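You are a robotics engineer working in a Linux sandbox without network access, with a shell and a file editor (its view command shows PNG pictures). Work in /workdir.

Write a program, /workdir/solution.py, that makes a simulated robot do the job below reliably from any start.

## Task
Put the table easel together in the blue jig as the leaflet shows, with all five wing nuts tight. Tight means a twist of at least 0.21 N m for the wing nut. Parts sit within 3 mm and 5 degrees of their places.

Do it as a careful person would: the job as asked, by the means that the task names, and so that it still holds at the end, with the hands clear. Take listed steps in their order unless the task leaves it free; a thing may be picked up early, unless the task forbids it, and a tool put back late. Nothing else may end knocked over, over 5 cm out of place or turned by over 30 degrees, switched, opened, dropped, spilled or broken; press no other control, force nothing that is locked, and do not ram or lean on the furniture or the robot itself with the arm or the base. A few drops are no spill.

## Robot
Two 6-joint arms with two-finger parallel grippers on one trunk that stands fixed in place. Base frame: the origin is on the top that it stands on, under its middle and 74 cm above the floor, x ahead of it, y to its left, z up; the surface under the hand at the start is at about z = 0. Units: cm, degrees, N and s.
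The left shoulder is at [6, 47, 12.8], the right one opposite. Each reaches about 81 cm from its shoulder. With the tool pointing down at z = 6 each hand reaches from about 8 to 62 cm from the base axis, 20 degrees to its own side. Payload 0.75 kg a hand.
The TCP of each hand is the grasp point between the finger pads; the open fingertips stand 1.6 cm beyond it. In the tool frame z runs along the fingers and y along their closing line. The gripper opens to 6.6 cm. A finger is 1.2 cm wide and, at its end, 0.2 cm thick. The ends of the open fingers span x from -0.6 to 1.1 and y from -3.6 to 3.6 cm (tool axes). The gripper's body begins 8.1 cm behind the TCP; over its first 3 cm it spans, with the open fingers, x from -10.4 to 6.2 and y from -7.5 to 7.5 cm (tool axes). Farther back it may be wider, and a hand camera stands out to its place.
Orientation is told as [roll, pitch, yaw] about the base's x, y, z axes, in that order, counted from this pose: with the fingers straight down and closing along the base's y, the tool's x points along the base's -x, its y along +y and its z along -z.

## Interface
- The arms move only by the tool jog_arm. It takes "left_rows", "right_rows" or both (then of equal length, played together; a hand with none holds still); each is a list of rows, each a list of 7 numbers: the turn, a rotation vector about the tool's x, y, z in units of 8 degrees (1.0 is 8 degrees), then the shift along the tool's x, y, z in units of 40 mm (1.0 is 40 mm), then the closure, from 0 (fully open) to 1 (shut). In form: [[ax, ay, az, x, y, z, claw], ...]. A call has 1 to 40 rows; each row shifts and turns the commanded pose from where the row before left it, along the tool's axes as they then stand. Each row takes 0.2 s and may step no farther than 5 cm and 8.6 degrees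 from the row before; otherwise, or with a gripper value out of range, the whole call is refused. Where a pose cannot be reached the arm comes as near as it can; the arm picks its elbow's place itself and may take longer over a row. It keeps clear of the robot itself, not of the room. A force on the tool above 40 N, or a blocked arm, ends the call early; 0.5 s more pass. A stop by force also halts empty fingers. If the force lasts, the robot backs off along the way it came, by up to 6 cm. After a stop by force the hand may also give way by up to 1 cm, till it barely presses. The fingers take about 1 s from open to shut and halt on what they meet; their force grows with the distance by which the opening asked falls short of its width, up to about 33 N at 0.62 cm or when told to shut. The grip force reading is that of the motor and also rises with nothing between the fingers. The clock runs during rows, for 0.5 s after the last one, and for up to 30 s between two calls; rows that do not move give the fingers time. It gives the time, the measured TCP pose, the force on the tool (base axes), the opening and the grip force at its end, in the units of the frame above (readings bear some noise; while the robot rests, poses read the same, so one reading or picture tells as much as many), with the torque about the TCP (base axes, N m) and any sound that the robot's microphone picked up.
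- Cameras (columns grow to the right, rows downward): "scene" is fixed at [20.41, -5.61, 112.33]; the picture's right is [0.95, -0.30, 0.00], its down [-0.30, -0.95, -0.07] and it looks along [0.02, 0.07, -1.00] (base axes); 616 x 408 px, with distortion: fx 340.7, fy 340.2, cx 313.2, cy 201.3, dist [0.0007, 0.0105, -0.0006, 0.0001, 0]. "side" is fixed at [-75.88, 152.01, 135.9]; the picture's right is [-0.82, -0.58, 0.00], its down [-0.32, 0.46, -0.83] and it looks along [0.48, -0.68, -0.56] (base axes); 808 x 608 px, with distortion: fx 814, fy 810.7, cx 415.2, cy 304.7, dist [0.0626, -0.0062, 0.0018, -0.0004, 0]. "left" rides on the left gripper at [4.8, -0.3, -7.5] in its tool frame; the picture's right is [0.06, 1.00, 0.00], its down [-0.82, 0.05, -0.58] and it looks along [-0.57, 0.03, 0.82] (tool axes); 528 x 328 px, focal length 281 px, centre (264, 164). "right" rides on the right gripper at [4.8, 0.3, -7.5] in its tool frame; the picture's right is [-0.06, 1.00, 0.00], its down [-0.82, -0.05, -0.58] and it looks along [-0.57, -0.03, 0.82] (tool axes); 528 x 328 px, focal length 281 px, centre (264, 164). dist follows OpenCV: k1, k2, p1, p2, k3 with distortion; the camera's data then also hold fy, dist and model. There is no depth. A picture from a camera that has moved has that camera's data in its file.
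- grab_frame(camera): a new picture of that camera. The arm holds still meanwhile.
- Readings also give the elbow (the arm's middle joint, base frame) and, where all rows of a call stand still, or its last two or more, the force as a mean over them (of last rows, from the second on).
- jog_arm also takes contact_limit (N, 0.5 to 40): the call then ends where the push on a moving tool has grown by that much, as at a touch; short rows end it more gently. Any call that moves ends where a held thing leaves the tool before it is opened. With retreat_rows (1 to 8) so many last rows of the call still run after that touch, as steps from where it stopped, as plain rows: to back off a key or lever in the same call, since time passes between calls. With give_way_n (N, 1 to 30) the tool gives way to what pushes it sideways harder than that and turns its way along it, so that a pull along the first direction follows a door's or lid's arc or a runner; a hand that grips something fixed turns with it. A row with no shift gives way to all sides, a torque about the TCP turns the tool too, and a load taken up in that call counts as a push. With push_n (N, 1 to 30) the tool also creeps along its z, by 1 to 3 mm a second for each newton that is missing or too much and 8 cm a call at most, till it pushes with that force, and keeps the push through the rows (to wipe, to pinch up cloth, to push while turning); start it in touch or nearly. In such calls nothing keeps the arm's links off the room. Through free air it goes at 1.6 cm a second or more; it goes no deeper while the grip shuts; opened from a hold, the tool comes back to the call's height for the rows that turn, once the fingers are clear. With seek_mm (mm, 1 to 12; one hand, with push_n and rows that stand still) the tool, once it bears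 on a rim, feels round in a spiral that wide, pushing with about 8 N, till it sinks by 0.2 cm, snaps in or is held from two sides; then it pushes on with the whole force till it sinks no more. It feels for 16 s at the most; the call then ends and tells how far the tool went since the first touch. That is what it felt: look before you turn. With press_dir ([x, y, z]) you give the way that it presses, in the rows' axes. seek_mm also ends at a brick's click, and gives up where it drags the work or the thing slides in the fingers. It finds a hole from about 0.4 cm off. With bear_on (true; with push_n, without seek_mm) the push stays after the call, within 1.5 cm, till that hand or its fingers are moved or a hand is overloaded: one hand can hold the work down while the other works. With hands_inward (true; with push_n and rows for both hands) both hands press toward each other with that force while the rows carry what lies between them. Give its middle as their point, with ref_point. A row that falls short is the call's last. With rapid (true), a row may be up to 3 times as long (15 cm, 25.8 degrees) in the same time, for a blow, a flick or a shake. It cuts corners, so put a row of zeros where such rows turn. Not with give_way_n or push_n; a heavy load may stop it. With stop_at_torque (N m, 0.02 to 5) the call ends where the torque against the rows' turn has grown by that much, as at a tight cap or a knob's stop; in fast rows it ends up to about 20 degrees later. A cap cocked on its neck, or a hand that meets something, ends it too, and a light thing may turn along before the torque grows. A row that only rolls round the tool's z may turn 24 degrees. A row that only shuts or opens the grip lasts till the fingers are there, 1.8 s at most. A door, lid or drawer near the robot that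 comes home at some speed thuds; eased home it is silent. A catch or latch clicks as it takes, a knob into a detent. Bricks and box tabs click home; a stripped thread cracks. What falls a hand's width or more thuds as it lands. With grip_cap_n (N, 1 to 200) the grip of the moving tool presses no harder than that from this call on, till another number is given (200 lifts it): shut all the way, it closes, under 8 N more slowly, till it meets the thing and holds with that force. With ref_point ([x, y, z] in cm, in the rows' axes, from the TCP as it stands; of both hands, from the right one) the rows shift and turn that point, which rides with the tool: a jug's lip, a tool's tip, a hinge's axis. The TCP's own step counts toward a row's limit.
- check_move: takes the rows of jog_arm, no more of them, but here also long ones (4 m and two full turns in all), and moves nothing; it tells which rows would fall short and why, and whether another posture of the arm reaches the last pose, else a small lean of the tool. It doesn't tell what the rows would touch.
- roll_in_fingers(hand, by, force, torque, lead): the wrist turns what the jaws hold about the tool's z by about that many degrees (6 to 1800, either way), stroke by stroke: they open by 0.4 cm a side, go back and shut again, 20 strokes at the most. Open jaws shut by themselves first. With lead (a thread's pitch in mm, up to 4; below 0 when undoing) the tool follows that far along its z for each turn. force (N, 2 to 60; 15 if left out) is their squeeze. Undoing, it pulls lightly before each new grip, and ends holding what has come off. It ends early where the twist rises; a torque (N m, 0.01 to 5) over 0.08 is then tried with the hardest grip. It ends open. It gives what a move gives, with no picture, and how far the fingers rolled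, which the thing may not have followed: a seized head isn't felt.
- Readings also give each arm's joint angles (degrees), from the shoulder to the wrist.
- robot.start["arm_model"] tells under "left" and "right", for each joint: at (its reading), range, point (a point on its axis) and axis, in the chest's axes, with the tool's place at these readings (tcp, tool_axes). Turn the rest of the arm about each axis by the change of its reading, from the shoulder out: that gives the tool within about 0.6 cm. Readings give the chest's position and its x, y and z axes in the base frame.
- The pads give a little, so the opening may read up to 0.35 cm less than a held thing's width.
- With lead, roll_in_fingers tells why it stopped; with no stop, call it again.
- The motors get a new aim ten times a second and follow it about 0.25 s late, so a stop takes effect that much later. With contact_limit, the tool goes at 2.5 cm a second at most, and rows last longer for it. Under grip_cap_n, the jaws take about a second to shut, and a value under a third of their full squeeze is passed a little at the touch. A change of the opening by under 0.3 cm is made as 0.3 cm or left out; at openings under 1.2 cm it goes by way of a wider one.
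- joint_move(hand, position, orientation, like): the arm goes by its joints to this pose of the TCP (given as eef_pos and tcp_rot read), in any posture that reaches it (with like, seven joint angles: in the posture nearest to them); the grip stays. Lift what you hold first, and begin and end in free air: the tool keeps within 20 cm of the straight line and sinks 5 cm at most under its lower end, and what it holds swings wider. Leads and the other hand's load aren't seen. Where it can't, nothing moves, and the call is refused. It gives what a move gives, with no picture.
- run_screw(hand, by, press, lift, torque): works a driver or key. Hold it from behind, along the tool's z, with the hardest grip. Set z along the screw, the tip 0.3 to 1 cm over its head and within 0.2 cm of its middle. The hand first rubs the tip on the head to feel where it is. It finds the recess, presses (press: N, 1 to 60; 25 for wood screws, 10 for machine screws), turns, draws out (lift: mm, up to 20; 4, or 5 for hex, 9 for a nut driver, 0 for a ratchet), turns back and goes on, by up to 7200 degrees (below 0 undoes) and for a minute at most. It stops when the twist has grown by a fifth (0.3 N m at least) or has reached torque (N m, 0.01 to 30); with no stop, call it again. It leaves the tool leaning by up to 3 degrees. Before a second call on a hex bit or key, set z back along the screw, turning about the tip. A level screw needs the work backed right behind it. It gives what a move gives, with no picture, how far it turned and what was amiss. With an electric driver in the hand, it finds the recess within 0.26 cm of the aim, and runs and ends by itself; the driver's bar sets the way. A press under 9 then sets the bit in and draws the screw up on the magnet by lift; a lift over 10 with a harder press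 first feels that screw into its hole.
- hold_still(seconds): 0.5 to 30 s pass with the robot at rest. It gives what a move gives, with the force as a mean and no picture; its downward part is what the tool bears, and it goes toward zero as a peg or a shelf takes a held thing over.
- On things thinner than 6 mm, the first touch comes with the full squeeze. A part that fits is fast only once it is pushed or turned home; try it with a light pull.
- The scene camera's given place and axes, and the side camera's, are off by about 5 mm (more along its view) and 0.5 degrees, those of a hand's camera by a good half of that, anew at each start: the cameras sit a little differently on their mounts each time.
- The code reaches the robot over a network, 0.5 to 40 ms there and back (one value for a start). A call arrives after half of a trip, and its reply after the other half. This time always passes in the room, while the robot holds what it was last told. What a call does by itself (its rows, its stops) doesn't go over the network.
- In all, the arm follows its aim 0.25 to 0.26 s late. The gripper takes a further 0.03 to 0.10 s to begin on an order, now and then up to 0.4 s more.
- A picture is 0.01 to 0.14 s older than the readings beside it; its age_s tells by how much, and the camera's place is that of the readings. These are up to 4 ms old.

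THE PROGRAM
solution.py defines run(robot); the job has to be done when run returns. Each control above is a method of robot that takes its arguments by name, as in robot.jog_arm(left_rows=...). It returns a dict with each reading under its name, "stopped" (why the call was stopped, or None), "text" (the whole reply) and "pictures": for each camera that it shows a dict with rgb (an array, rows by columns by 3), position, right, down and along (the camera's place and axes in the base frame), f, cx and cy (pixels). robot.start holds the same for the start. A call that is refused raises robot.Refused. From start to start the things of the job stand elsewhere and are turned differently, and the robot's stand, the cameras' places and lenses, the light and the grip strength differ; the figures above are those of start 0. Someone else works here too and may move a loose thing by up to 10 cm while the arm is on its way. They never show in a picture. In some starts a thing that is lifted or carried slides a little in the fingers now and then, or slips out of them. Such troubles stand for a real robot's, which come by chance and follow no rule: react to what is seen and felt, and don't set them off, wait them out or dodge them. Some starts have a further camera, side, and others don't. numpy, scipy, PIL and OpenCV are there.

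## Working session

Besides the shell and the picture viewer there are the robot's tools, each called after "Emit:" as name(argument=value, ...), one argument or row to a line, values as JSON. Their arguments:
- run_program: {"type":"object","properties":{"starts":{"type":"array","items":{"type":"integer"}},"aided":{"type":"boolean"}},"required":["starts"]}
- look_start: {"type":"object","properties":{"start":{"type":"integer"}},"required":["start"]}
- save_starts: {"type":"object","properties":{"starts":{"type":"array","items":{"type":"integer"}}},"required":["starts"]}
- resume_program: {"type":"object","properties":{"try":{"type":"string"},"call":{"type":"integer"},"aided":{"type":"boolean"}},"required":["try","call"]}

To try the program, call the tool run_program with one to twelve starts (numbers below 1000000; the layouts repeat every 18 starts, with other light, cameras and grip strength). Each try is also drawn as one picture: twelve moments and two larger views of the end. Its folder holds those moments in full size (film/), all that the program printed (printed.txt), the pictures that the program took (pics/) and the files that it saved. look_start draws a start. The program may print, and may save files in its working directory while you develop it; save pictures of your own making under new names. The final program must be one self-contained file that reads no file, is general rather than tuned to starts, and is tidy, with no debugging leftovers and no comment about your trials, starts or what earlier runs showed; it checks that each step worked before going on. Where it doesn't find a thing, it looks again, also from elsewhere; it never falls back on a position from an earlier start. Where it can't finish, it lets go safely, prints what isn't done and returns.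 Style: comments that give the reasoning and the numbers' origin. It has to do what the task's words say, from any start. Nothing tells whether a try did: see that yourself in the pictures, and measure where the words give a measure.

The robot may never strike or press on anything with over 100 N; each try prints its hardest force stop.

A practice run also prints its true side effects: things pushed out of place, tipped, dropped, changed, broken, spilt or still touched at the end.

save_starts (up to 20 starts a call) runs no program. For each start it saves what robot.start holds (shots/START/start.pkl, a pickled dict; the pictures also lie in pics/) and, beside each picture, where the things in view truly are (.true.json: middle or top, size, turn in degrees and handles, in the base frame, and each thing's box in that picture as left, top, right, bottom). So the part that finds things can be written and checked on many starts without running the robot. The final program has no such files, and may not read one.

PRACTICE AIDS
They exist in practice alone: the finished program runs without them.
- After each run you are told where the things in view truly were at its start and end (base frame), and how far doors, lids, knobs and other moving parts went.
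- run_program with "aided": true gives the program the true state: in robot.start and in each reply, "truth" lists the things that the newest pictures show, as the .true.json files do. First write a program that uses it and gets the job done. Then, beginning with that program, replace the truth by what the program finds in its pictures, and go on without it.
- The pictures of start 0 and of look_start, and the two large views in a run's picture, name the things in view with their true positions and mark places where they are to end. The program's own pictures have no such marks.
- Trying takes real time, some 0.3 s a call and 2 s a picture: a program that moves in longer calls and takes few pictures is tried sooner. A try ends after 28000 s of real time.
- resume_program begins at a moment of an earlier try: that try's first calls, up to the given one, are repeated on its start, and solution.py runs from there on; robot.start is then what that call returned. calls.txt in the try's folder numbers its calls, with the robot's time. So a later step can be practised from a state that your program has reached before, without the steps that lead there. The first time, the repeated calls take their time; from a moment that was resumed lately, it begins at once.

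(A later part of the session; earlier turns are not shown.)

Emit:
run_program(
  starts=[180,181,182,183,184,185,187,189,190,193,194,195],
  aided=true,
)

```text
start 180: the program ran to its end; ended at 2356 s after 1605 calls; force stops 0; side effects: none; picture: runs/029_start180/film.png
truly, at the start (base frame, cm): picture ledge middle [27.0, -21.9, 3.7], turned -154.0 degrees; head rail middle [33.0, -31.3, 3.0], turned 0.0 degrees; easel leg middle [32.0, 42.7, 1.7], turned -88.0 degrees; easel leg middle [32.3, 37.1, 1.7], turned -88.0 degrees; easel mast middle [32.6, 31.5, 1.7], turned -88.0 degrees; hinged prop middle [44.9, 27.3, 1.5], turned -68.0 degrees; thick washer middle [42.0, -40.1, 2.1], turned -90.0 degrees; wing nut middle [17.5, -38.3, 0.5], turned -100.0 degrees; wing nut middle [26.6, -46.2, 0.9], turned -134.0 degrees; wing nut middle [40.6, -26.4, 1.6], turned 7.0 degrees; wing nut middle [32.8, -46.0, 1.0], turned 153.0 degrees; wing nut middle [46.3, -34.8, 1.6], turned 20.0 degrees; easel jig middle [30.5, -1.6, 2.4], turned -90.0 degrees; prop leg middle [33.6, 22.8, 1.6], turned to 0.0 degrees (shut 0.0, open 30.0); rail board middle [33.0, -34.1, 1.0], turned -90.0 degrees; easel leaflet middle [61.5, -10.7, 13.3], turned -91.0 degrees
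truly, at the end (base frame, cm): picture ledge middle [21.6, -1.5, 4.3], turned -90.0 degrees; head rail middle [39.7, -1.5, 5.7], turned 90.0 degrees; easel leg middle [29.0, 6.3, 5.6], turned -100.0 degrees; easel leg middle [29.0, -9.4, 5.5], turned -80.0 degrees; easel mast middle [33.5, -1.5, 5.6], turned -90.0 degrees; hinged prop middle [38.6, -1.6, 6.5], turned -90.0 degrees; thick washer middle [39.6, -1.5, 6.6], turned -74.0 degrees; wing nut middle [16.8, -39.6, 0.5], turned -86.0 degrees; wing nut middle [26.0, -46.0, 0.8], turned -119.0 degrees; wing nut middle [32.5, -45.7, 0.9], turned 151.0 degrees; rail board middle [32.4, -33.8, 1.0], turned -92.0 degrees; leg board middle [32.4, 34.3, 0.6], turned -88.0 degrees; blue team shirt middle [60.4, 37.0, 3.1], its own corners (two of the hem, then the upper outer ends) [[63.6, 38.2, 0.9], [61.0, 38.8, 0.1], [54.6, 45.7, 0.1], [63.1, 27.1, 0.2]], the middle of its top edge [56.0, 35.4, 0.2], 21% lying open; prop leg middle [26.5, -1.7, 6.6], turned to 0.0 degrees (shut 0.0, open 30.0); easel jig middle [30.6, -1.5, 2.4], turned -90.0 degrees; easel leaflet middle [61.5, -10.7, 13.3], turned -91.0 degrees
truly, parts that move: prop leg turns from 0 (shut) to 30 (open) degrees: 0 at the start, 0 to 0 on the way, 0 at the end
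Trouble with the washer: the washer is nowhere to be seen.
Trouble with the ledge's right nut: practice: break off.
Trouble with the middle nut: the fingers did not close on the nut.
Trouble with the middle nut: the fingers did not close on the nut.
Trouble with the middle nut: the fingers did not close on the nut.
Trouble with the middle nut: the fingers did not close on the nut.
Trouble with the middle nut: the fingers did not close on the nut.
Trouble with the middle nut: the fingers did not close on the nut.
Trouble with the middle nut: the fingers did not close on the nut.
Trouble with the ledge's left nut: the fingers did not close on the nut.
Trouble with the ledge's left nut: the fingers did not close on the nut.
Trouble with the ledge's left nut: the fingers did not close on the nut.
Trouble with the ledge's left nut: the fingers did not close on the nut.
Trouble with the ledge's left nut: the fingers did not close on the nut.
Trouble with the ledge's left nut: the fingers did not close on the nut.
Trouble with the ledge's left nut: the fingers did not close on the nut.
Trouble with the head rail's left nut: the fingers did not close on the nut.
Trouble with the head rail's left nut: the fingers did not close on the nut.
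Trouble with the head rail's left nut: the fingers did not close on the nut.

start 181: the program ran to its end; ended at 1418 s after 963 calls; force stops 0; side effects: none; picture: runs/029_start181/film.png
truly, at the start (base frame, cm): picture ledge middle [29.9, -24.0, 3.8], turned 20.0 degrees; head rail middle [33.0, -31.3, 3.0], turned 0.0 degrees; easel leg middle [25.1, 37.2, 1.7], turned -68.0 degrees; easel leg middle [29.9, 31.2, 1.7], turned -83.0 degrees; easel mast middle [30.7, 25.7, 1.7], turned -83.0 degrees; hinged prop middle [41.2, 21.4, 1.5], turned -83.0 degrees; thick washer middle [42.0, -40.1, 2.1], turned -90.0 degrees; wing nut middle [16.4, -35.5, 0.5], turned 141.0 degrees; wing nut middle [46.2, -32.6, 1.6], turned -51.0 degrees; wing nut middle [25.7, -43.0, 1.6], turned -43.0 degrees; wing nut middle [45.0, -46.4, 0.9], turned 94.0 degrees; wing nut middle [44.2, -25.7, 1.6], turned -22.0 degrees; rail board middle [33.0, -34.1, 1.0], turned -90.0 degrees; blue team shirt middle [60.4, 37.1, 3.1], its own corners (two of the hem, then the upper outer ends) [[63.6, 38.2, 0.9], [61.0, 38.9, 0.1], [54.6, 45.7, 0.1], [63.1, 27.1, 0.2]], the middle of its top edge [56.0, 35.4, 0.2], 21% lying open; leg board middle [30.3, 28.4, 0.6], turned -83.0 degrees; prop leg middle [29.2, 19.8, 1.6], turned to 0.0 degrees (shut 0.0, open 30.0)
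truly, at the end (base frame, cm): picture ledge middle [21.5, -1.6, 4.3], turned 90.0 degrees; head rail middle [39.5, -1.6, 5.7], turned 90.0 degrees; easel leg middle [28.9, 6.4, 5.6], turned -100.0 degrees; easel leg middle [28.9, -9.4, 5.6], turned -80.0 degrees; easel mast middle [33.4, -0.6, 6.1], turned -7.0 degrees; hinged prop middle [41.2, 21.4, 1.5], turned -83.0 degrees; thick washer middle [42.0, -40.1, 2.1], turned -90.0 degrees; wing nut middle [16.4, -35.5, 0.5], turned 141.0 degrees; wing nut middle [46.2, -32.6, 1.6], turned -51.0 degrees; wing nut middle [25.7, -43.0, 1.6], turned -43.0 degrees; wing nut middle [45.0, -46.4, 0.9], turned 94.0 degrees; wing nut middle [44.2, -25.7, 1.6], turned -22.0 degrees; rail board middle [33.0, -34.1, 1.0], turned -90.0 degrees; leg board middle [30.3, 28.4, 0.6], turned -83.0 degrees; prop leg middle [29.2, 19.8, 1.6], turned to 0.0 degrees (shut 0.0, open 30.0); blue team shirt middle [60.4, 37.1, 3.1], its own corners (two of the hem, then the upper outer ends) [[63.6, 38.2, 0.9], [61.0, 38.9, 0.1], [54.6, 45.7, 0.1], [63.1, 27.1, 0.2]], the middle of its top edge [56.0, 35.4, 0.2], 21% lying open
truly, parts that move: prop leg turns from 0 (shut) to 30 (open) degrees: 0 at the start, 0 to 0 on the way, 0 at the end
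Trouble with the mast: the mast is not in its seat.
Trouble with the mast: no mast is to be seen.
Trouble with the mast: no mast is to be seen.
Trouble with the mast: the mast is no longer where it was.
Trouble with the mast: no mast is to be seen.
Trouble with the mast: no mast is to be seen.
Trouble with the mast: no mast is to be seen.

start 182: the program ran to its end; ended at 1801 s after 1176 calls; force stops 0; side effects: none; picture: runs/029_start182/film.png
truly, at the start (base frame, cm): picture ledge middle [38.0, -31.1, 3.8], turned 0.0 degrees; head rail middle [37.6, -49.5, 3.0], turned 2.0 degrees; easel leg middle [32.1, 37.2, 1.7], turned -98.0 degrees; easel leg middle [35.5, 28.3, 1.7], turned -98.0 degrees; easel mast middle [34.9, 22.7, 1.7], turned -98.0 degrees; hinged prop middle [43.9, 15.9, 1.5], turned -98.0 degrees; thick washer middle [47.0, -45.1, 2.1], turned -90.0 degrees; wing nut middle [20.2, -34.1, 0.5], turned -169.0 degrees; wing nut middle [50.4, -52.1, 0.9], turned -148.0 degrees; wing nut middle [48.1, -41.4, 1.6], turned -179.0 degrees; wing nut middle [29.0, -43.0, 1.6], turned -114.0 degrees; wing nut middle [48.7, -24.3, 0.5], turned 32.0 degrees; easel jig middle [35.5, -6.6, 2.4], turned -90.0 degrees; rail board middle [38.0, -39.1, 1.0], turned -90.0 degrees; prop leg middle [31.9, 17.4, 1.6], turned to 0.0 degrees (shut 0.0, open 30.0); leg board middle [35.2, 25.5, 0.6], turned -98.0 degrees
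truly, at the end (base frame, cm): picture ledge middle [26.5, -6.6, 4.3], turned 90.0 degrees; head rail middle [44.5, -6.5, 5.7], turned 90.0 degrees; easel leg middle [33.9, 1.3, 5.6], turned -100.0 degrees; easel leg middle [33.9, -14.4, 5.6], turned -80.0 degrees; easel mast middle [38.4, -6.6, 5.6], turned -90.0 degrees; hinged prop middle [43.5, -6.6, 6.5], turned -90.0 degrees; thick washer middle [47.0, -45.1, 2.1], turned -90.0 degrees; wing nut middle [20.2, -34.1, 0.5], turned -169.0 degrees; wing nut middle [50.4, -52.1, 0.9], turned -148.0 degrees; wing nut middle [48.1, -41.4, 1.6], turned -179.0 degrees; wing nut middle [29.0, -43.0, 1.6], turned -114.0 degrees; wing nut middle [48.7, -24.3, 0.5], turned 32.0 degrees; leg board middle [35.2, 25.5, 0.6], turned -98.0 degrees; rail board middle [38.0, -39.1, 1.0], turned -90.0 degrees; prop leg middle [31.3, -6.7, 6.6], turned to 0.0 degrees (shut 0.0, open 30.0); easel jig middle [35.5, -6.6, 2.4], turned -90.0 degrees
truly, parts that move: prop leg turns from 0 (shut) to 30 (open) degrees: 0 at the start, 0 to 0 on the way, 0 at the end
Trouble with the right leg: the fingers met something 0.7 cm too high beside the leg.
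Trouble with the washer: the washer is nowhere to be seen.
Trouble with the washer: the washer is no longer where it was.
Trouble with the washer: the washer is nowhere to be seen.
Trouble with the washer: the right arm was stopped: out of reach.
Trouble with the washer: the washer is nowhere to be seen.
Trouble with the washer: the washer is nowhere to be seen.
Trouble with the washer: the washer is nowhere to be seen.

start 183: the program ran to its end; ended at 2483 s after 1601 calls; force stops 0; side effects: easel jig was pushed out of place; picture: runs/029_start183/film.png
truly, at the start (base frame, cm): picture ledge middle [38.7, -29.8, 3.8], turned -1.0 degrees; head rail middle [38.5, -35.0, 3.0], turned -1.0 degrees; easel leg middle [37.2, 34.3, 1.7], turned -98.0 degrees; easel leg middle [36.4, 28.7, 1.7], turned -98.0 degrees; easel mast middle [35.8, 23.2, 1.7], turned -98.0 degrees; hinged prop middle [44.8, 16.3, 1.5], turned -98.0 degrees; thick washer middle [47.3, -44.0, 2.1], turned -91.0 degrees; wing nut middle [21.6, -32.7, 0.5], turned 76.0 degrees; wing nut middle [51.4, -47.8, 1.6], turned -36.0 degrees; wing nut middle [32.2, -46.1, 1.6], turned -74.0 degrees; wing nut middle [38.9, -44.5, 1.6], turned -19.0 degrees; wing nut middle [51.4, -34.6, 1.6], turned -20.0 degrees; leg board middle [36.1, 25.9, 0.6], turned -98.0 degrees; rail board middle [38.5, -37.8, 1.0], turned -91.0 degrees; blue team shirt middle [65.4, 32.0, 3.1], its own corners (two of the hem, then the upper outer ends) [[68.6, 33.2, 0.9], [66.0, 33.8, 0.1], [59.6, 40.7, 0.1], [68.1, 22.1, 0.2]], the middle of its top edge [61.0, 30.4, 0.2], 21% lying open; prop leg middle [32.8, 17.9, 1.6], turned to 0.0 degrees (shut 0.0, open 30.0)
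truly, at the end (base frame, cm): picture ledge middle [33.0, -11.4, 4.3], turned -60.0 degrees; head rail middle [48.5, -2.4, 5.7], turned 120.0 degrees; easel leg middle [35.3, -0.8, 5.5], turned -70.0 degrees; easel leg middle [43.3, -14.6, 5.5], turned -49.0 degrees; easel mast middle [43.1, -5.5, 5.5], turned -59.0 degrees; hinged prop middle [47.5, -2.9, 6.5], turned -59.0 degrees; thick washer middle [48.4, -2.4, 6.5], turned 139.0 degrees; wing nut middle [37.6, -19.4, 7.0], turned 173.0 degrees; wing nut middle [45.5, 2.8, 7.0], turned 21.0 degrees; wing nut middle [28.3, -3.5, 7.0], turned -6.0 degrees; wing nut middle [48.5, -2.4, 7.6], turned -176.0 degrees; wing nut middle [51.5, -7.6, 7.0], turned -12.0 degrees; rail board middle [38.5, -37.8, 1.0], turned -91.0 degrees; leg board middle [36.1, 25.9, 0.6], turned -98.0 degrees; prop leg middle [37.0, -9.1, 6.6], turned to 0.0 degrees (shut 0.0, open 30.0); easel jig middle [40.7, -6.9, 2.4], turned -60.0 degrees
truly, parts that move: prop leg turns from 0 (shut) to 30 (open) degrees: 0 at the start, 0 to 0 on the way, 0 at the end
Trouble with the washer: the washer is no longer where it was.
Trouble with the washer: the washer is no longer where it was.
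Trouble with the washer: the washer is no longer where it was.
Trouble with the washer: the washer is no longer where it was.
Trouble with the ledge's right nut: practice: break off.
Trouble with the head rail's left nut: the nut does not get tight.
Trouble with the head rail's left nut: the hand has drifted off the nut.

start 184: the program ran to its end; ended at 2500 s after 1627 calls; force stops 0; side effects: easel nut3 is still touched; picture: runs/029_start184/film.png
truly, at the start (base frame, cm): picture ledge middle [35.3, -20.1, 2.7], turned 1.0 degrees; head rail middle [51.9, -28.6, 3.0], turned -16.0 degrees; easel leg middle [34.5, 36.8, 1.7], turned 91.0 degrees; easel leg middle [35.9, 31.0, 1.7], turned -83.0 degrees; easel mast middle [36.7, 25.4, 1.7], turned -83.0 degrees; hinged prop middle [42.6, 21.7, 1.5], turned 98.0 degrees; thick washer middle [47.0, -40.1, 2.1], turned -90.0 degrees; wing nut middle [23.2, -27.1, 0.9], turned 55.0 degrees; wing nut middle [37.4, -37.5, 1.6], turned 10.0 degrees; wing nut middle [38.1, -44.1, 1.6], turned 52.0 degrees; wing nut middle [43.3, -45.3, 1.4], turned 67.0 degrees; wing nut middle [46.8, -44.2, 1.6], turned 106.0 degrees; rail board middle [38.0, -34.1, 1.0], turned -90.0 degrees; leg board middle [36.3, 28.2, 0.6], turned -83.0 degrees; blue team shirt middle [65.4, 37.0, 3.1], its own corners (two of the hem, then the upper outer ends) [[68.6, 38.2, 0.9], [66.0, 38.8, 0.1], [59.6, 45.7, 0.1], [68.1, 27.1, 0.2]], the middle of its top edge [61.0, 35.4, 0.2], 21% lying open; prop leg middle [54.6, 23.5, 1.6], turned to 0.0 degrees (shut 0.0, open 30.0)
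truly, at the end (base frame, cm): picture ledge middle [25.9, -1.9, 4.3], turned 87.0 degrees; head rail middle [43.9, -2.9, 5.7], turned 87.0 degrees; easel leg middle [33.7, 5.5, 5.5], turned -103.0 degrees; easel leg middle [32.8, -10.2, 5.5], turned -83.0 degrees; easel mast middle [37.8, -2.6, 5.5], turned -93.0 degrees; hinged prop middle [43.0, -3.1, 6.5], turned -77.0 degrees; thick washer middle [44.0, -2.9, 6.5], turned 38.0 degrees; wing nut middle [25.4, -11.1, 7.0], turned -42.0 degrees; wing nut middle [43.6, -8.9, 7.0], turned -86.0 degrees; wing nut middle [43.9, -2.9, 7.6], turned 11.0 degrees; wing nut middle [12.1, -1.9, 1.6], turned 29.0 degrees; wing nut middle [26.4, 7.3, 7.0], turned 38.0 degrees; prop leg middle [31.1, -6.0, 6.6], turned to 0.0 degrees (shut 0.0, open 30.0); easel jig middle [34.9, -2.4, 2.4], turned -93.0 degrees; leg board middle [36.3, 28.2, 0.6], turned -83.0 degrees; blue team shirt middle [65.4, 37.0, 3.1], its own corners (two of the hem, then the upper outer ends) [[68.6, 38.2, 0.9], [66.0, 38.8, 0.1], [59.6, 45.7, 0.1], [68.1, 27.1, 0.2]], the middle of its top edge [61.0, 35.4, 0.2], 21% lying open
truly, parts that move: prop leg turns from 0 (shut) to 30 (open) degrees: 0 at the start, 0 to 0.2 on the way, 0 at the end
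Trouble with the washer: the washer is nowhere to be seen.
Trouble with the washer: the washer is no longer where it was.
Trouble with the washer: the washer is nowhere to be seen.
Trouble with the washer: the washer is nowhere to be seen.
Trouble with the middle nut: the hand has drifted off the nut.

start 185: the program ran to its end; ended at 2326 s after 1560 calls; force stops 0; side effects: none; picture: runs/029_start185/film.png
truly, at the start (base frame, cm): picture ledge middle [32.6, -26.2, 3.8], turned -4.0 degrees; head rail middle [42.1, -32.7, 3.0], turned -175.0 degrees; easel leg middle [29.4, 40.2, 1.7], turned -97.0 degrees; easel leg middle [28.8, 34.6, 1.7], turned -97.0 degrees; easel mast middle [32.8, 28.2, 1.7], turned -101.0 degrees; hinged prop middle [37.4, 22.3, 1.5], turned -97.0 degrees; thick washer middle [40.6, -40.8, 2.1], turned -94.0 degrees; wing nut middle [13.4, -36.3, 0.5], turned -159.0 degrees; wing nut middle [35.5, -42.9, 1.6], turned 62.0 degrees; wing nut middle [25.7, -39.1, 1.6], turned -174.0 degrees; wing nut middle [44.8, -43.9, 1.6], turned -50.0 degrees; wing nut middle [24.0, -43.9, 1.6], turned -118.0 degrees; easel jig middle [30.5, -1.6, 2.4], turned -90.0 degrees; rail board middle [32.1, -34.2, 1.0], turned -94.0 degrees; prop leg middle [25.3, 23.7, 1.6], turned to 0.0 degrees (shut 0.0, open 30.0); easel leaflet middle [58.2, 1.9, 13.3], turned -92.0 degrees
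truly, at the end (base frame, cm): picture ledge middle [21.5, -2.0, 4.3], turned -91.0 degrees; head rail middle [39.5, -2.1, 5.7], turned -91.0 degrees; easel leg middle [28.9, 5.8, 5.5], turned -100.0 degrees; easel leg middle [28.8, -9.9, 5.5], turned -80.0 degrees; easel mast middle [33.3, -2.1, 5.5], turned -90.0 degrees; hinged prop middle [38.4, -2.6, 6.5], turned -72.0 degrees; thick washer middle [39.5, -2.2, 6.5], turned 147.0 degrees; wing nut middle [39.4, -8.1, 7.0], turned -42.0 degrees; wing nut middle [39.5, -2.1, 7.6], turned -161.0 degrees; wing nut middle [21.4, -11.2, 7.0], turned -40.0 degrees; wing nut middle [39.6, 3.9, 7.0], turned 132.0 degrees; wing nut middle [21.6, 7.2, 7.0], turned 40.0 degrees; rail board middle [31.9, -34.2, 1.0], turned -94.0 degrees; leg board middle [28.5, 31.8, 0.6], turned -97.0 degrees; prop leg middle [26.9, -6.3, 6.6], turned to -0.0 degrees (shut 0.0, open 30.0); blue team shirt middle [60.4, 37.1, 3.1], its own corners (two of the hem, then the upper outer ends) [[63.6, 38.2, 0.9], [61.0, 38.9, 0.1], [54.6, 45.7, 0.1], [63.1, 27.1, 0.2]], the middle of its top edge [56.0, 35.4, 0.2], 21% lying open
truly, parts that move: prop leg turns from 0 (shut) to 30 (open) degrees: 0 at the start, 0 to 0 on the way, -0 at the end
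Trouble with the washer: the washer is no longer where it was.
Trouble with the washer: the washer is nowhere to be seen.
Trouble with the middle nut: the hand has drifted off the nut.

start 187: the program ran to its end; ended at 2460 s after 1689 calls; force stops 0; side effects: easel jig was pushed out of place; picture: runs/029_start187/film.png
truly, at the start (base frame, cm): picture ledge middle [38.6, -21.8, 1.5], turned 180.0 degrees; head rail middle [32.4, -35.5, 3.0], turned -175.0 degrees; easel leg middle [35.7, 36.2, 1.7], turned -88.0 degrees; easel leg middle [35.9, 30.6, 1.7], turned -88.0 degrees; easel mast middle [36.2, 25.0, 1.7], turned -88.0 degrees; hinged prop middle [47.5, 21.2, 1.5], turned -70.0 degrees; thick washer middle [48.1, -45.0, 2.1], turned -92.0 degrees; wing nut middle [20.2, -32.5, 0.5], turned -93.0 degrees; wing nut middle [29.0, -44.2, 1.6], turned -154.0 degrees; wing nut middle [30.2, -48.9, 1.6], turned 157.0 degrees; wing nut middle [43.7, -47.9, 1.6], turned 165.0 degrees; wing nut middle [39.1, -47.1, 1.6], turned 117.0 degrees; easel jig middle [35.5, -6.6, 2.4], turned -90.0 degrees; prop leg middle [36.0, 17.1, 1.6], turned to 0.0 degrees (shut 0.0, open 30.0); rail board middle [39.3, -38.7, 1.0], turned -92.0 degrees; leg board middle [36.1, 27.8, 0.6], turned -88.0 degrees
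truly, at the end (base frame, cm): picture ledge middle [29.6, -3.4, 4.3], turned 99.0 degrees; head rail middle [47.4, -0.7, 5.7], turned -81.0 degrees; easel leg middle [35.7, 5.5, 5.5], turned -91.0 degrees; easel leg middle [38.0, -10.1, 5.5], turned -71.0 degrees; easel mast middle [41.3, -1.7, 5.6], turned -81.0 degrees; hinged prop middle [46.3, -0.9, 6.5], turned -81.0 degrees; thick washer middle [47.4, -0.7, 6.6], turned -84.0 degrees; wing nut middle [31.0, -12.5, 7.0], turned 156.0 degrees; wing nut middle [48.3, -6.6, 7.0], turned -28.0 degrees; wing nut middle [46.5, 5.2, 7.0], turned -90.0 degrees; wing nut middle [28.2, 5.7, 7.0], turned 37.0 degrees; wing nut middle [47.4, -0.7, 8.0], turned 157.0 degrees; rail board middle [39.3, -38.7, 1.0], turned -92.0 degrees; leg board middle [36.1, 27.8, 0.6], turned -88.0 degrees; prop leg middle [34.3, -2.7, 6.6], turned to 0.0 degrees (shut 0.0, open 30.0); blue team shirt middle [65.4, 32.0, 3.1], its own corners (two of the hem, then the upper outer ends) [[68.6, 33.2, 0.9], [66.0, 33.8, 0.1], [59.6, 40.7, 0.1], [68.1, 22.1, 0.2]], the middle of its top edge [61.0, 30.4, 0.2], 21% lying open
truly, parts that move: prop leg turns from 0 (shut) to 30 (open) degrees: 0 at the start, 0 to 0 on the way, 0 at the end
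Trouble with the ledge: the ledge is no longer where it was.
Trouble with the ledge: the right arm was stopped: stopped in row 25 (right hand): the held thing left the tool; the commanded pose is now the measured one.
Trouble with the ledge: the ledge is no longer where it was.
Trouble with the washer: the washer is no longer where it was.
Trouble with the washer: the washer is no longer where it was.
Trouble with the ledge's right nut: the hand has drifted off the nut.
Trouble with the middle nut: the hand has drifted off the nut.
Trouble with the middle nut: no hand reaches the nut's seat.
Trouble with the middle nut: no hand reaches the nut's seat.
Trouble with the middle nut: no hand reaches the nut's seat.
Trouble with the middle nut: no hand reaches the nut's seat.
Trouble with the middle nut: no hand reaches the nut's seat.
Trouble with the middle nut: no hand reaches the nut's seat.

start 189: the program ran to its end; ended at 2043 s after 1293 calls; force stops 0; side effects: none; picture: runs/029_start189/film.png
truly, at the start (base frame, cm): picture ledge middle [20.0, -27.7, 3.8], turned 157.0 degrees; head rail middle [28.0, -36.3, 3.0], turned 0.0 degrees; easel leg middle [26.1, 36.7, 1.7], turned -92.0 degrees; easel leg middle [25.9, 31.1, 1.7], turned -92.0 degrees; easel mast middle [25.8, 25.5, 1.7], turned -92.0 degrees; hinged prop middle [38.6, 19.2, 1.5], turned 98.0 degrees; thick washer middle [37.0, -45.1, 2.1], turned -90.0 degrees; wing nut middle [16.2, -35.8, 1.6], turned 94.0 degrees; wing nut middle [33.5, -41.7, 1.6], turned 63.0 degrees; wing nut middle [31.6, -48.1, 1.6], turned -110.0 degrees; wing nut middle [24.0, -42.2, 1.6], turned -119.0 degrees; wing nut middle [39.0, -40.7, 1.6], turned 126.0 degrees; blue team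 shirt middle [55.4, 32.0, 3.1], its own corners (two of the hem, then the upper outer ends) [[58.6, 33.2, 0.9], [56.0, 33.8, 0.1], [49.6, 40.7, 0.1], [58.1, 22.1, 0.1]], the middle of its top edge [51.0, 30.4, 0.2], 21% lying open; leg board middle [25.8, 28.3, 0.6], turned -92.0 degrees; rail board middle [28.0, -39.1, 1.0], turned -90.0 degrees; prop leg middle [50.6, 20.8, 1.4], turned to -0.0 degrees (shut 0.0, open 30.0)
truly, at the end (base frame, cm): picture ledge middle [16.5, -6.7, 4.3], turned 90.0 degrees; head rail middle [34.5, -6.7, 5.7], turned 90.0 degrees; easel leg middle [23.9, 1.2, 5.6], turned -100.0 degrees; easel leg middle [23.9, -14.5, 5.6], turned -80.0 degrees; easel mast middle [28.3, -6.7, 5.6], turned -90.0 degrees; hinged prop middle [33.5, -6.7, 6.5], turned -90.0 degrees; thick washer middle [37.0, -45.1, 2.1], turned -90.0 degrees; wing nut middle [16.2, -35.8, 1.6], turned 94.0 degrees; wing nut middle [33.5, -41.7, 1.6], turned 63.0 degrees; wing nut middle [31.6, -48.1, 1.6], turned -110.0 degrees; wing nut middle [24.0, -42.2, 1.6], turned -119.0 degrees; wing nut middle [39.0, -40.7, 1.6], turned 126.0 degrees; rail board middle [28.0, -39.1, 1.0], turned -90.0 degrees; leg board middle [25.9, 28.2, 0.6], turned -92.0 degrees; blue team shirt middle [55.4, 32.0, 3.1], its own corners (two of the hem, then the upper outer ends) [[58.6, 33.2, 0.9], [56.0, 33.8, 0.1], [49.6, 40.7, 0.1], [58.1, 22.1, 0.1]], the middle of its top edge [51.0, 30.4, 0.2], 21% lying open; prop leg middle [21.3, -6.7, 6.6], turned to 0.4 degrees (shut 0.0, open 30.0)
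truly, parts that move: prop leg turns from 0 (shut) to 30 (open) degrees: -0 at the start, -0 to 0.4 on the way, 0.4 at the end
Trouble with the left leg: the leg is no longer where it was.
Trouble with the washer: the washer is nowhere to be seen.
Trouble with the washer: the washer is no longer where it was.
Trouble with the washer: the washer is nowhere to be seen.
Trouble with the washer: the washer is nowhere to be seen.
Trouble with the washer: the washer is nowhere to be seen.
Trouble with the washer: the washer is nowhere to be seen.
Trouble with the washer: the right arm was stopped: out of reach.

start 190: the program ran to its end; ended at 1907 s after 1269 calls; force stops 0; side effects: none; picture: runs/029_start190/film.png
truly, at the start (base frame, cm): picture ledge middle [31.4, -25.9, 2.7], turned -3.0 degrees; head rail middle [28.0, -36.3, 3.0], turned 0.0 degrees; easel leg middle [24.7, 33.9, 1.7], turned -98.0 degrees; easel leg middle [24.0, 28.4, 1.7], turned -98.0 degrees; easel mast middle [27.0, 20.6, 1.7], turned -95.0 degrees; hinged prop middle [32.4, 15.9, 1.5], turned -98.0 degrees; thick washer middle [37.0, -45.1, 2.1], turned -90.0 degrees; wing nut middle [12.8, -34.5, 0.9], turned 74.0 degrees; wing nut middle [24.4, -48.7, 1.6], turned 167.0 degrees; wing nut middle [39.7, -39.7, 1.6], turned -151.0 degrees; wing nut middle [33.2, -41.7, 1.6], turned 166.0 degrees; wing nut middle [19.3, -31.8, 1.6], turned -107.0 degrees; rail board middle [28.0, -39.1, 1.0], turned -90.0 degrees; blue team shirt middle [55.4, 32.0, 3.1], its own corners (two of the hem, then the upper outer ends) [[58.6, 33.2, 0.9], [56.0, 33.8, 0.1], [49.6, 40.7, 0.1], [58.1, 22.1, 0.2]], the middle of its top edge [51.0, 30.4, 0.2], 21% lying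 open; leg board middle [23.7, 25.6, 0.6], turned -98.0 degrees; easel leaflet middle [56.2, -12.2, 13.3], turned -90.0 degrees
truly, at the end (base frame, cm): picture ledge middle [16.5, -6.5, 4.3], turned -91.0 degrees; head rail middle [34.5, -6.7, 5.7], turned 90.0 degrees; easel leg middle [23.9, 1.3, 5.5], turned -101.0 degrees; easel leg middle [23.8, -14.4, 5.5], turned -80.0 degrees; easel mast middle [28.3, -6.6, 5.5], turned -91.0 degrees; hinged prop middle [33.4, -6.7, 6.5], turned -91.0 degrees; thick washer middle [34.4, -6.7, 6.5], turned -89.0 degrees; wing nut middle [34.4, -12.7, 7.0], turned -49.0 degrees; wing nut middle [34.5, -0.7, 7.0], turned -41.0 degrees; wing nut middle [16.6, 2.7, 7.0], turned -39.0 degrees; wing nut middle [34.5, -6.7, 7.6], turned -41.0 degrees; wing nut middle [16.4, -15.7, 7.0], turned -47.0 degrees; rail board middle [28.0, -39.1, 1.0], turned -90.0 degrees; leg board middle [23.7, 25.6, 0.6], turned -98.0 degrees; blue team shirt middle [55.4, 32.0, 3.1], its own corners (two of the hem, then the upper outer ends) [[58.6, 33.2, 0.9], [56.0, 33.8, 0.1], [49.6, 40.7, 0.1], [58.1, 22.1, 0.2]], the middle of its top edge [51.0, 30.4, 0.2], 21% lying open; prop leg middle [21.2, -6.6, 6.6], turned to 0.0 degrees (shut 0.0, open 30.0)
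truly, parts that move: prop leg turns from 0 (shut) to 30 (open) degrees: 0 at the start, 0 to 0 on the way, 0 at the end
Trouble with the head rail: the head rail is no longer where it was.

start 193: the program ran to its end; ended at 2501 s after 1617 calls; force stops 1, the hardest at 47 N; side effects: easel jig was pushed out of place; picture: runs/029_start193/film.png
truly, at the start (base frame, cm): picture ledge middle [37.9, -24.5, 3.8], turned 154.0 degrees; head rail middle [37.4, -32.5, 3.0], turned 0.0 degrees; easel leg middle [38.4, 41.7, 1.7], turned -91.0 degrees; easel leg middle [38.3, 36.1, 1.7], turned -91.0 degrees; easel mast middle [38.4, 30.5, 1.7], turned -91.0 degrees; hinged prop middle [48.2, 24.8, 1.5], turned -91.0 degrees; thick washer middle [46.4, -41.4, 2.1], turned -90.0 degrees; wing nut middle [24.2, -33.0, 1.6], turned -46.0 degrees; wing nut middle [29.1, -39.3, 1.6], turned 108.0 degrees; wing nut middle [49.9, -43.7, 1.6], turned -114.0 degrees; wing nut middle [50.9, -34.3, 1.6], turned -137.0 degrees; wing nut middle [42.4, -37.2, 1.6], turned 15.0 degrees; easel jig middle [35.5, -1.6, 2.4], turned -90.0 degrees; rail board middle [37.4, -35.3, 1.0], turned -90.0 degrees; prop leg middle [36.0, 24.9, 1.6], turned to 0.0 degrees (shut 0.0, open 30.0); easel leaflet middle [64.7, -2.6, 13.3], turned -86.0 degrees
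truly, at the end (base frame, cm): picture ledge middle [34.1, -23.3, 4.3], turned 134.0 degrees; head rail middle [46.9, -10.7, 5.7], turned 134.0 degrees; easel leg middle [33.9, -12.6, 5.6], turned -55.0 degrees; easel leg middle [44.8, -23.7, 5.5], turned -35.0 degrees; easel mast middle [42.5, -15.0, 5.5], turned -45.0 degrees; hinged prop middle [46.5, -11.7, 6.5], turned -25.0 degrees; thick washer middle [46.9, -10.6, 6.5], turned 6.0 degrees; wing nut middle [27.6, -16.7, 7.6], turned 16.0 degrees; wing nut middle [46.9, -10.7, 7.6], turned 63.0 degrees; wing nut middle [58.7, -56.2, 1.6], turned -102.0 degrees; wing nut middle [51.1, -15.0, 7.0], turned -152.0 degrees; wing nut middle [40.5, -29.9, 7.0], turned 4.0 degrees; leg board middle [38.4, 33.3, 0.6], turned -91.0 degrees; prop leg middle [41.3, -22.7, 6.6], turned to -0.0 degrees (shut 0.0, open 30.0); easel jig middle [40.5, -17.0, 2.4], turned -45.0 degrees; blue team shirt middle [65.4, 37.0, 3.1], its own corners (two of the hem, then the upper outer ends) [[68.6, 38.2, 0.9], [66.0, 38.8, 0.1], [59.6, 45.7, 0.1], [68.1, 27.1, 0.2]], the middle of its top edge [61.0, 35.4, 0.2], 21% lying open
truly, parts that move: prop leg turns from 0 (shut) to 30 (open) degrees: 0 at the start, 0 to 0.1 on the way, -0 at the end
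Trouble with the head rail: the head rail is no longer where it was.
Trouble with the washer: the washer is no longer where it was.
Trouble with the washer: the washer is nowhere to be seen.
Trouble with the washer: the washer is nowhere to be seen.
Trouble with the washer: the washer is nowhere to be seen.
Trouble with the middle nut: the hand has drifted off the nut.
Trouble with the middle nut: the hand has drifted off the nut.
Trouble with the middle nut: no hand reaches the nut's seat.
Trouble with the middle nut: no hand reaches the nut's seat.
Trouble with the middle nut: no hand reaches the nut's seat.
Trouble with the middle nut: no hand reaches the nut's seat.
Trouble with the middle nut: no hand reaches the nut's seat.
Trouble with the ledge's left nut: the jig is no longer where it was.
Trouble with putting the nut back: the right arm was stopped: stopped in row 16 (right hand): the arm was blocked; the commanded pose is now the measured one.
Trouble with putting the nut back: the right arm was stopped: stopped in row 7 (right hand): the force on the tool passed its limit at 47 N (the readings are from after the stop); the commanded pose is now the measured one.

start 194: the program ran to its end; ended at 2500 s after 1702 calls; force stops 0; side effects: none; picture: runs/029_start194/film.png
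truly, at the start (base frame, cm): picture ledge middle [28.0, -31.1, 3.8], turned 0.0 degrees; head rail middle [28.0, -36.3, 3.0], turned 0.0 degrees; easel leg middle [25.1, 37.4, 1.7], turned -88.0 degrees; easel leg middle [25.4, 31.8, 1.7], turned -88.0 degrees; easel mast middle [25.7, 26.3, 1.7], turned -88.0 degrees; hinged prop middle [35.8, 21.1, 1.5], turned -88.0 degrees; thick washer middle [37.0, -45.1, 2.1], turned -90.0 degrees; wing nut middle [10.1, -31.9, 0.5], turned -41.0 degrees; wing nut middle [18.5, -46.9, 1.6], turned 44.0 degrees; wing nut middle [39.3, -49.7, 1.6], turned -69.0 degrees; wing nut middle [24.1, -48.3, 1.6], turned -128.0 degrees; wing nut middle [17.4, -25.8, 0.9], turned 5.0 degrees; blue team shirt middle [55.4, 32.1, 3.1], its own corners (two of the hem, then the upper outer ends) [[58.6, 33.2, 0.9], [56.0, 33.9, 0.1], [49.6, 40.7, 0.1], [58.1, 22.1, 0.2]], the middle of its top edge [51.0, 30.4, 0.2], 21% lying open; leg board middle [25.5, 29.0, 0.6], turned -88.0 degrees; rail board middle [28.0, -39.1, 1.0], turned -90.0 degrees; prop leg middle [23.7, 20.6, 1.6], turned to 0.0 degrees (shut 0.0, open 30.0)
truly, at the end (base frame, cm): picture ledge middle [18.5, -9.0, 4.3], turned 110.0 degrees; head rail middle [35.4, -2.8, 5.7], turned 110.0 degrees; easel leg middle [22.7, 0.9, 5.5], turned -80.0 degrees; easel leg middle [28.2, -13.9, 5.5], turned -59.0 degrees; easel mast middle [29.7, -4.9, 5.5], turned -70.0 degrees; hinged prop middle [34.3, -3.1, 6.5], turned -71.0 degrees; thick washer middle [35.3, -2.8, 6.5], turned -64.0 degrees; wing nut middle [37.5, -8.4, 7.0], turned -20.0 degrees; wing nut middle [35.4, -2.8, 7.6], turned -25.0 degrees; wing nut middle [33.4, 2.9, 7.0], turned 114.0 degrees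; wing nut middle [15.4, -0.3, 7.0], turned -27.0 degrees; wing nut middle [21.7, -17.6, 7.0], turned -15.0 degrees; easel jig middle [26.9, -5.9, 2.4], turned -70.0 degrees; prop leg middle [22.9, -7.1, 6.6], turned to 0.0 degrees (shut 0.0, open 30.0); easel leaflet middle [54.8, -0.1, 13.3], turned -88.0 degrees; rail board middle [27.8, -39.1, 1.0], turned -90.0 degrees
truly, parts that move: prop leg turns from 0 (shut) to 30 (open) degrees: 0 at the start, 0 to 0.1 on the way, 0 at the end
Trouble with the head rail's right nut: the nut does not get tight.
Trouble with the head rail's left nut: the hand has drifted off the nut.
Trouble with the head rail's left nut: the hand has drifted off the nut.

start 195: the program ran to its end; ended at 2506 s after 1722 calls; force stops 0; side effects: none; picture: runs/029_start195/film.png
truly, at the start (base frame, cm): picture ledge middle [37.7, -23.9, 3.8], turned 2.0 degrees; head rail middle [45.0, -27.3, 3.0], turned 0.0 degrees; easel leg middle [34.7, 39.7, 1.7], turned -91.0 degrees; easel leg middle [34.6, 34.1, 1.7], turned -91.0 degrees; easel mast middle [34.6, 28.5, 1.7], turned -91.0 degrees; hinged prop middle [37.5, 23.0, 1.5], turned -70.0 degrees; thick washer middle [47.3, -37.5, 2.1], turned -88.0 degrees; wing nut middle [23.4, -28.7, 1.0], turned 102.0 degrees; wing nut middle [45.5, -32.7, 1.6], turned 33.0 degrees; wing nut middle [29.5, -28.5, 1.6], turned 133.0 degrees; wing nut middle [28.5, -43.2, 1.6], turned 28.0 degrees; wing nut middle [41.5, -44.1, 0.8], turned 114.0 degrees; easel jig middle [35.5, -1.6, 2.4], turned -90.0 degrees; prop leg middle [26.1, 18.9, 1.6], turned to 0.0 degrees (shut 0.0, open 30.0); rail board middle [38.0, -31.9, 1.0], turned -88.0 degrees; leg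 board middle [34.6, 31.3, 0.6], turned -91.0 degrees
truly, at the end (base frame, cm): picture ledge middle [27.3, -1.1, 4.3], turned 94.0 degrees; head rail middle [45.3, 0.1, 5.7], turned 94.0 degrees; easel leg middle [34.1, 7.2, 5.6], turned -96.0 degrees; easel leg middle [35.2, -8.5, 5.5], turned -77.0 degrees; easel mast middle [39.2, -0.3, 5.5], turned -86.0 degrees; hinged prop middle [44.4, -0.2, 6.5], turned -68.0 degrees; thick washer middle [45.4, 0.1, 6.5], turned 162.0 degrees; wing nut middle [45.7, -5.9, 7.0], turned 162.0 degrees; wing nut middle [45.3, 0.1, 7.6], turned -104.0 degrees; wing nut middle [27.9, -10.2, 7.0], turned -34.0 degrees; wing nut middle [24.1, -1.5, 2.1], turned 140.0 degrees; leg board middle [34.3, 32.1, 0.6], turned -89.0 degrees; prop leg middle [33.1, -4.8, 6.6], turned to 0.0 degrees (shut 0.0, open 30.0); easel jig middle [36.3, -0.5, 2.4], turned -86.0 degrees; easel leaflet middle [64.7, -3.3, 13.3], turned -89.0 degrees; rail board middle [38.0, -31.7, 1.0], turned -88.0 degrees
truly, parts that move: prop leg turns from 0 (shut) to 30 (open) degrees: 0 at the start, 0 to 0.1 on the way, 0 at the end
Trouble with the right leg: the left arm was stopped: stopped in row 11 (left hand): the held thing left the tool; the commanded pose is now the measured one.
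Trouble with the ledge's right nut: practice: break off.
Trouble with the head rail's right nut: the fingers did not close on the nut.
Trouble with the head rail's right nut: the nut does not get tight.
Trouble with the middle nut: the hand has drifted off the nut.
Trouble with the middle nut: the hand has drifted off the nut.
Trouble with the middle nut: the hand has drifted off the nut.
Trouble with the ledge's left nut: the nut does not go into its seat.
Trouble with putting the nut back: the right arm was stopped: out of reach.
Trouble with the ledge's left nut: the right arm was stopped: out of reach.
Trouble with the ledge's left nut: the right arm was stopped: out of reach.
Trouble with the ledge's left nut: the right arm was stopped: out of reach.
```

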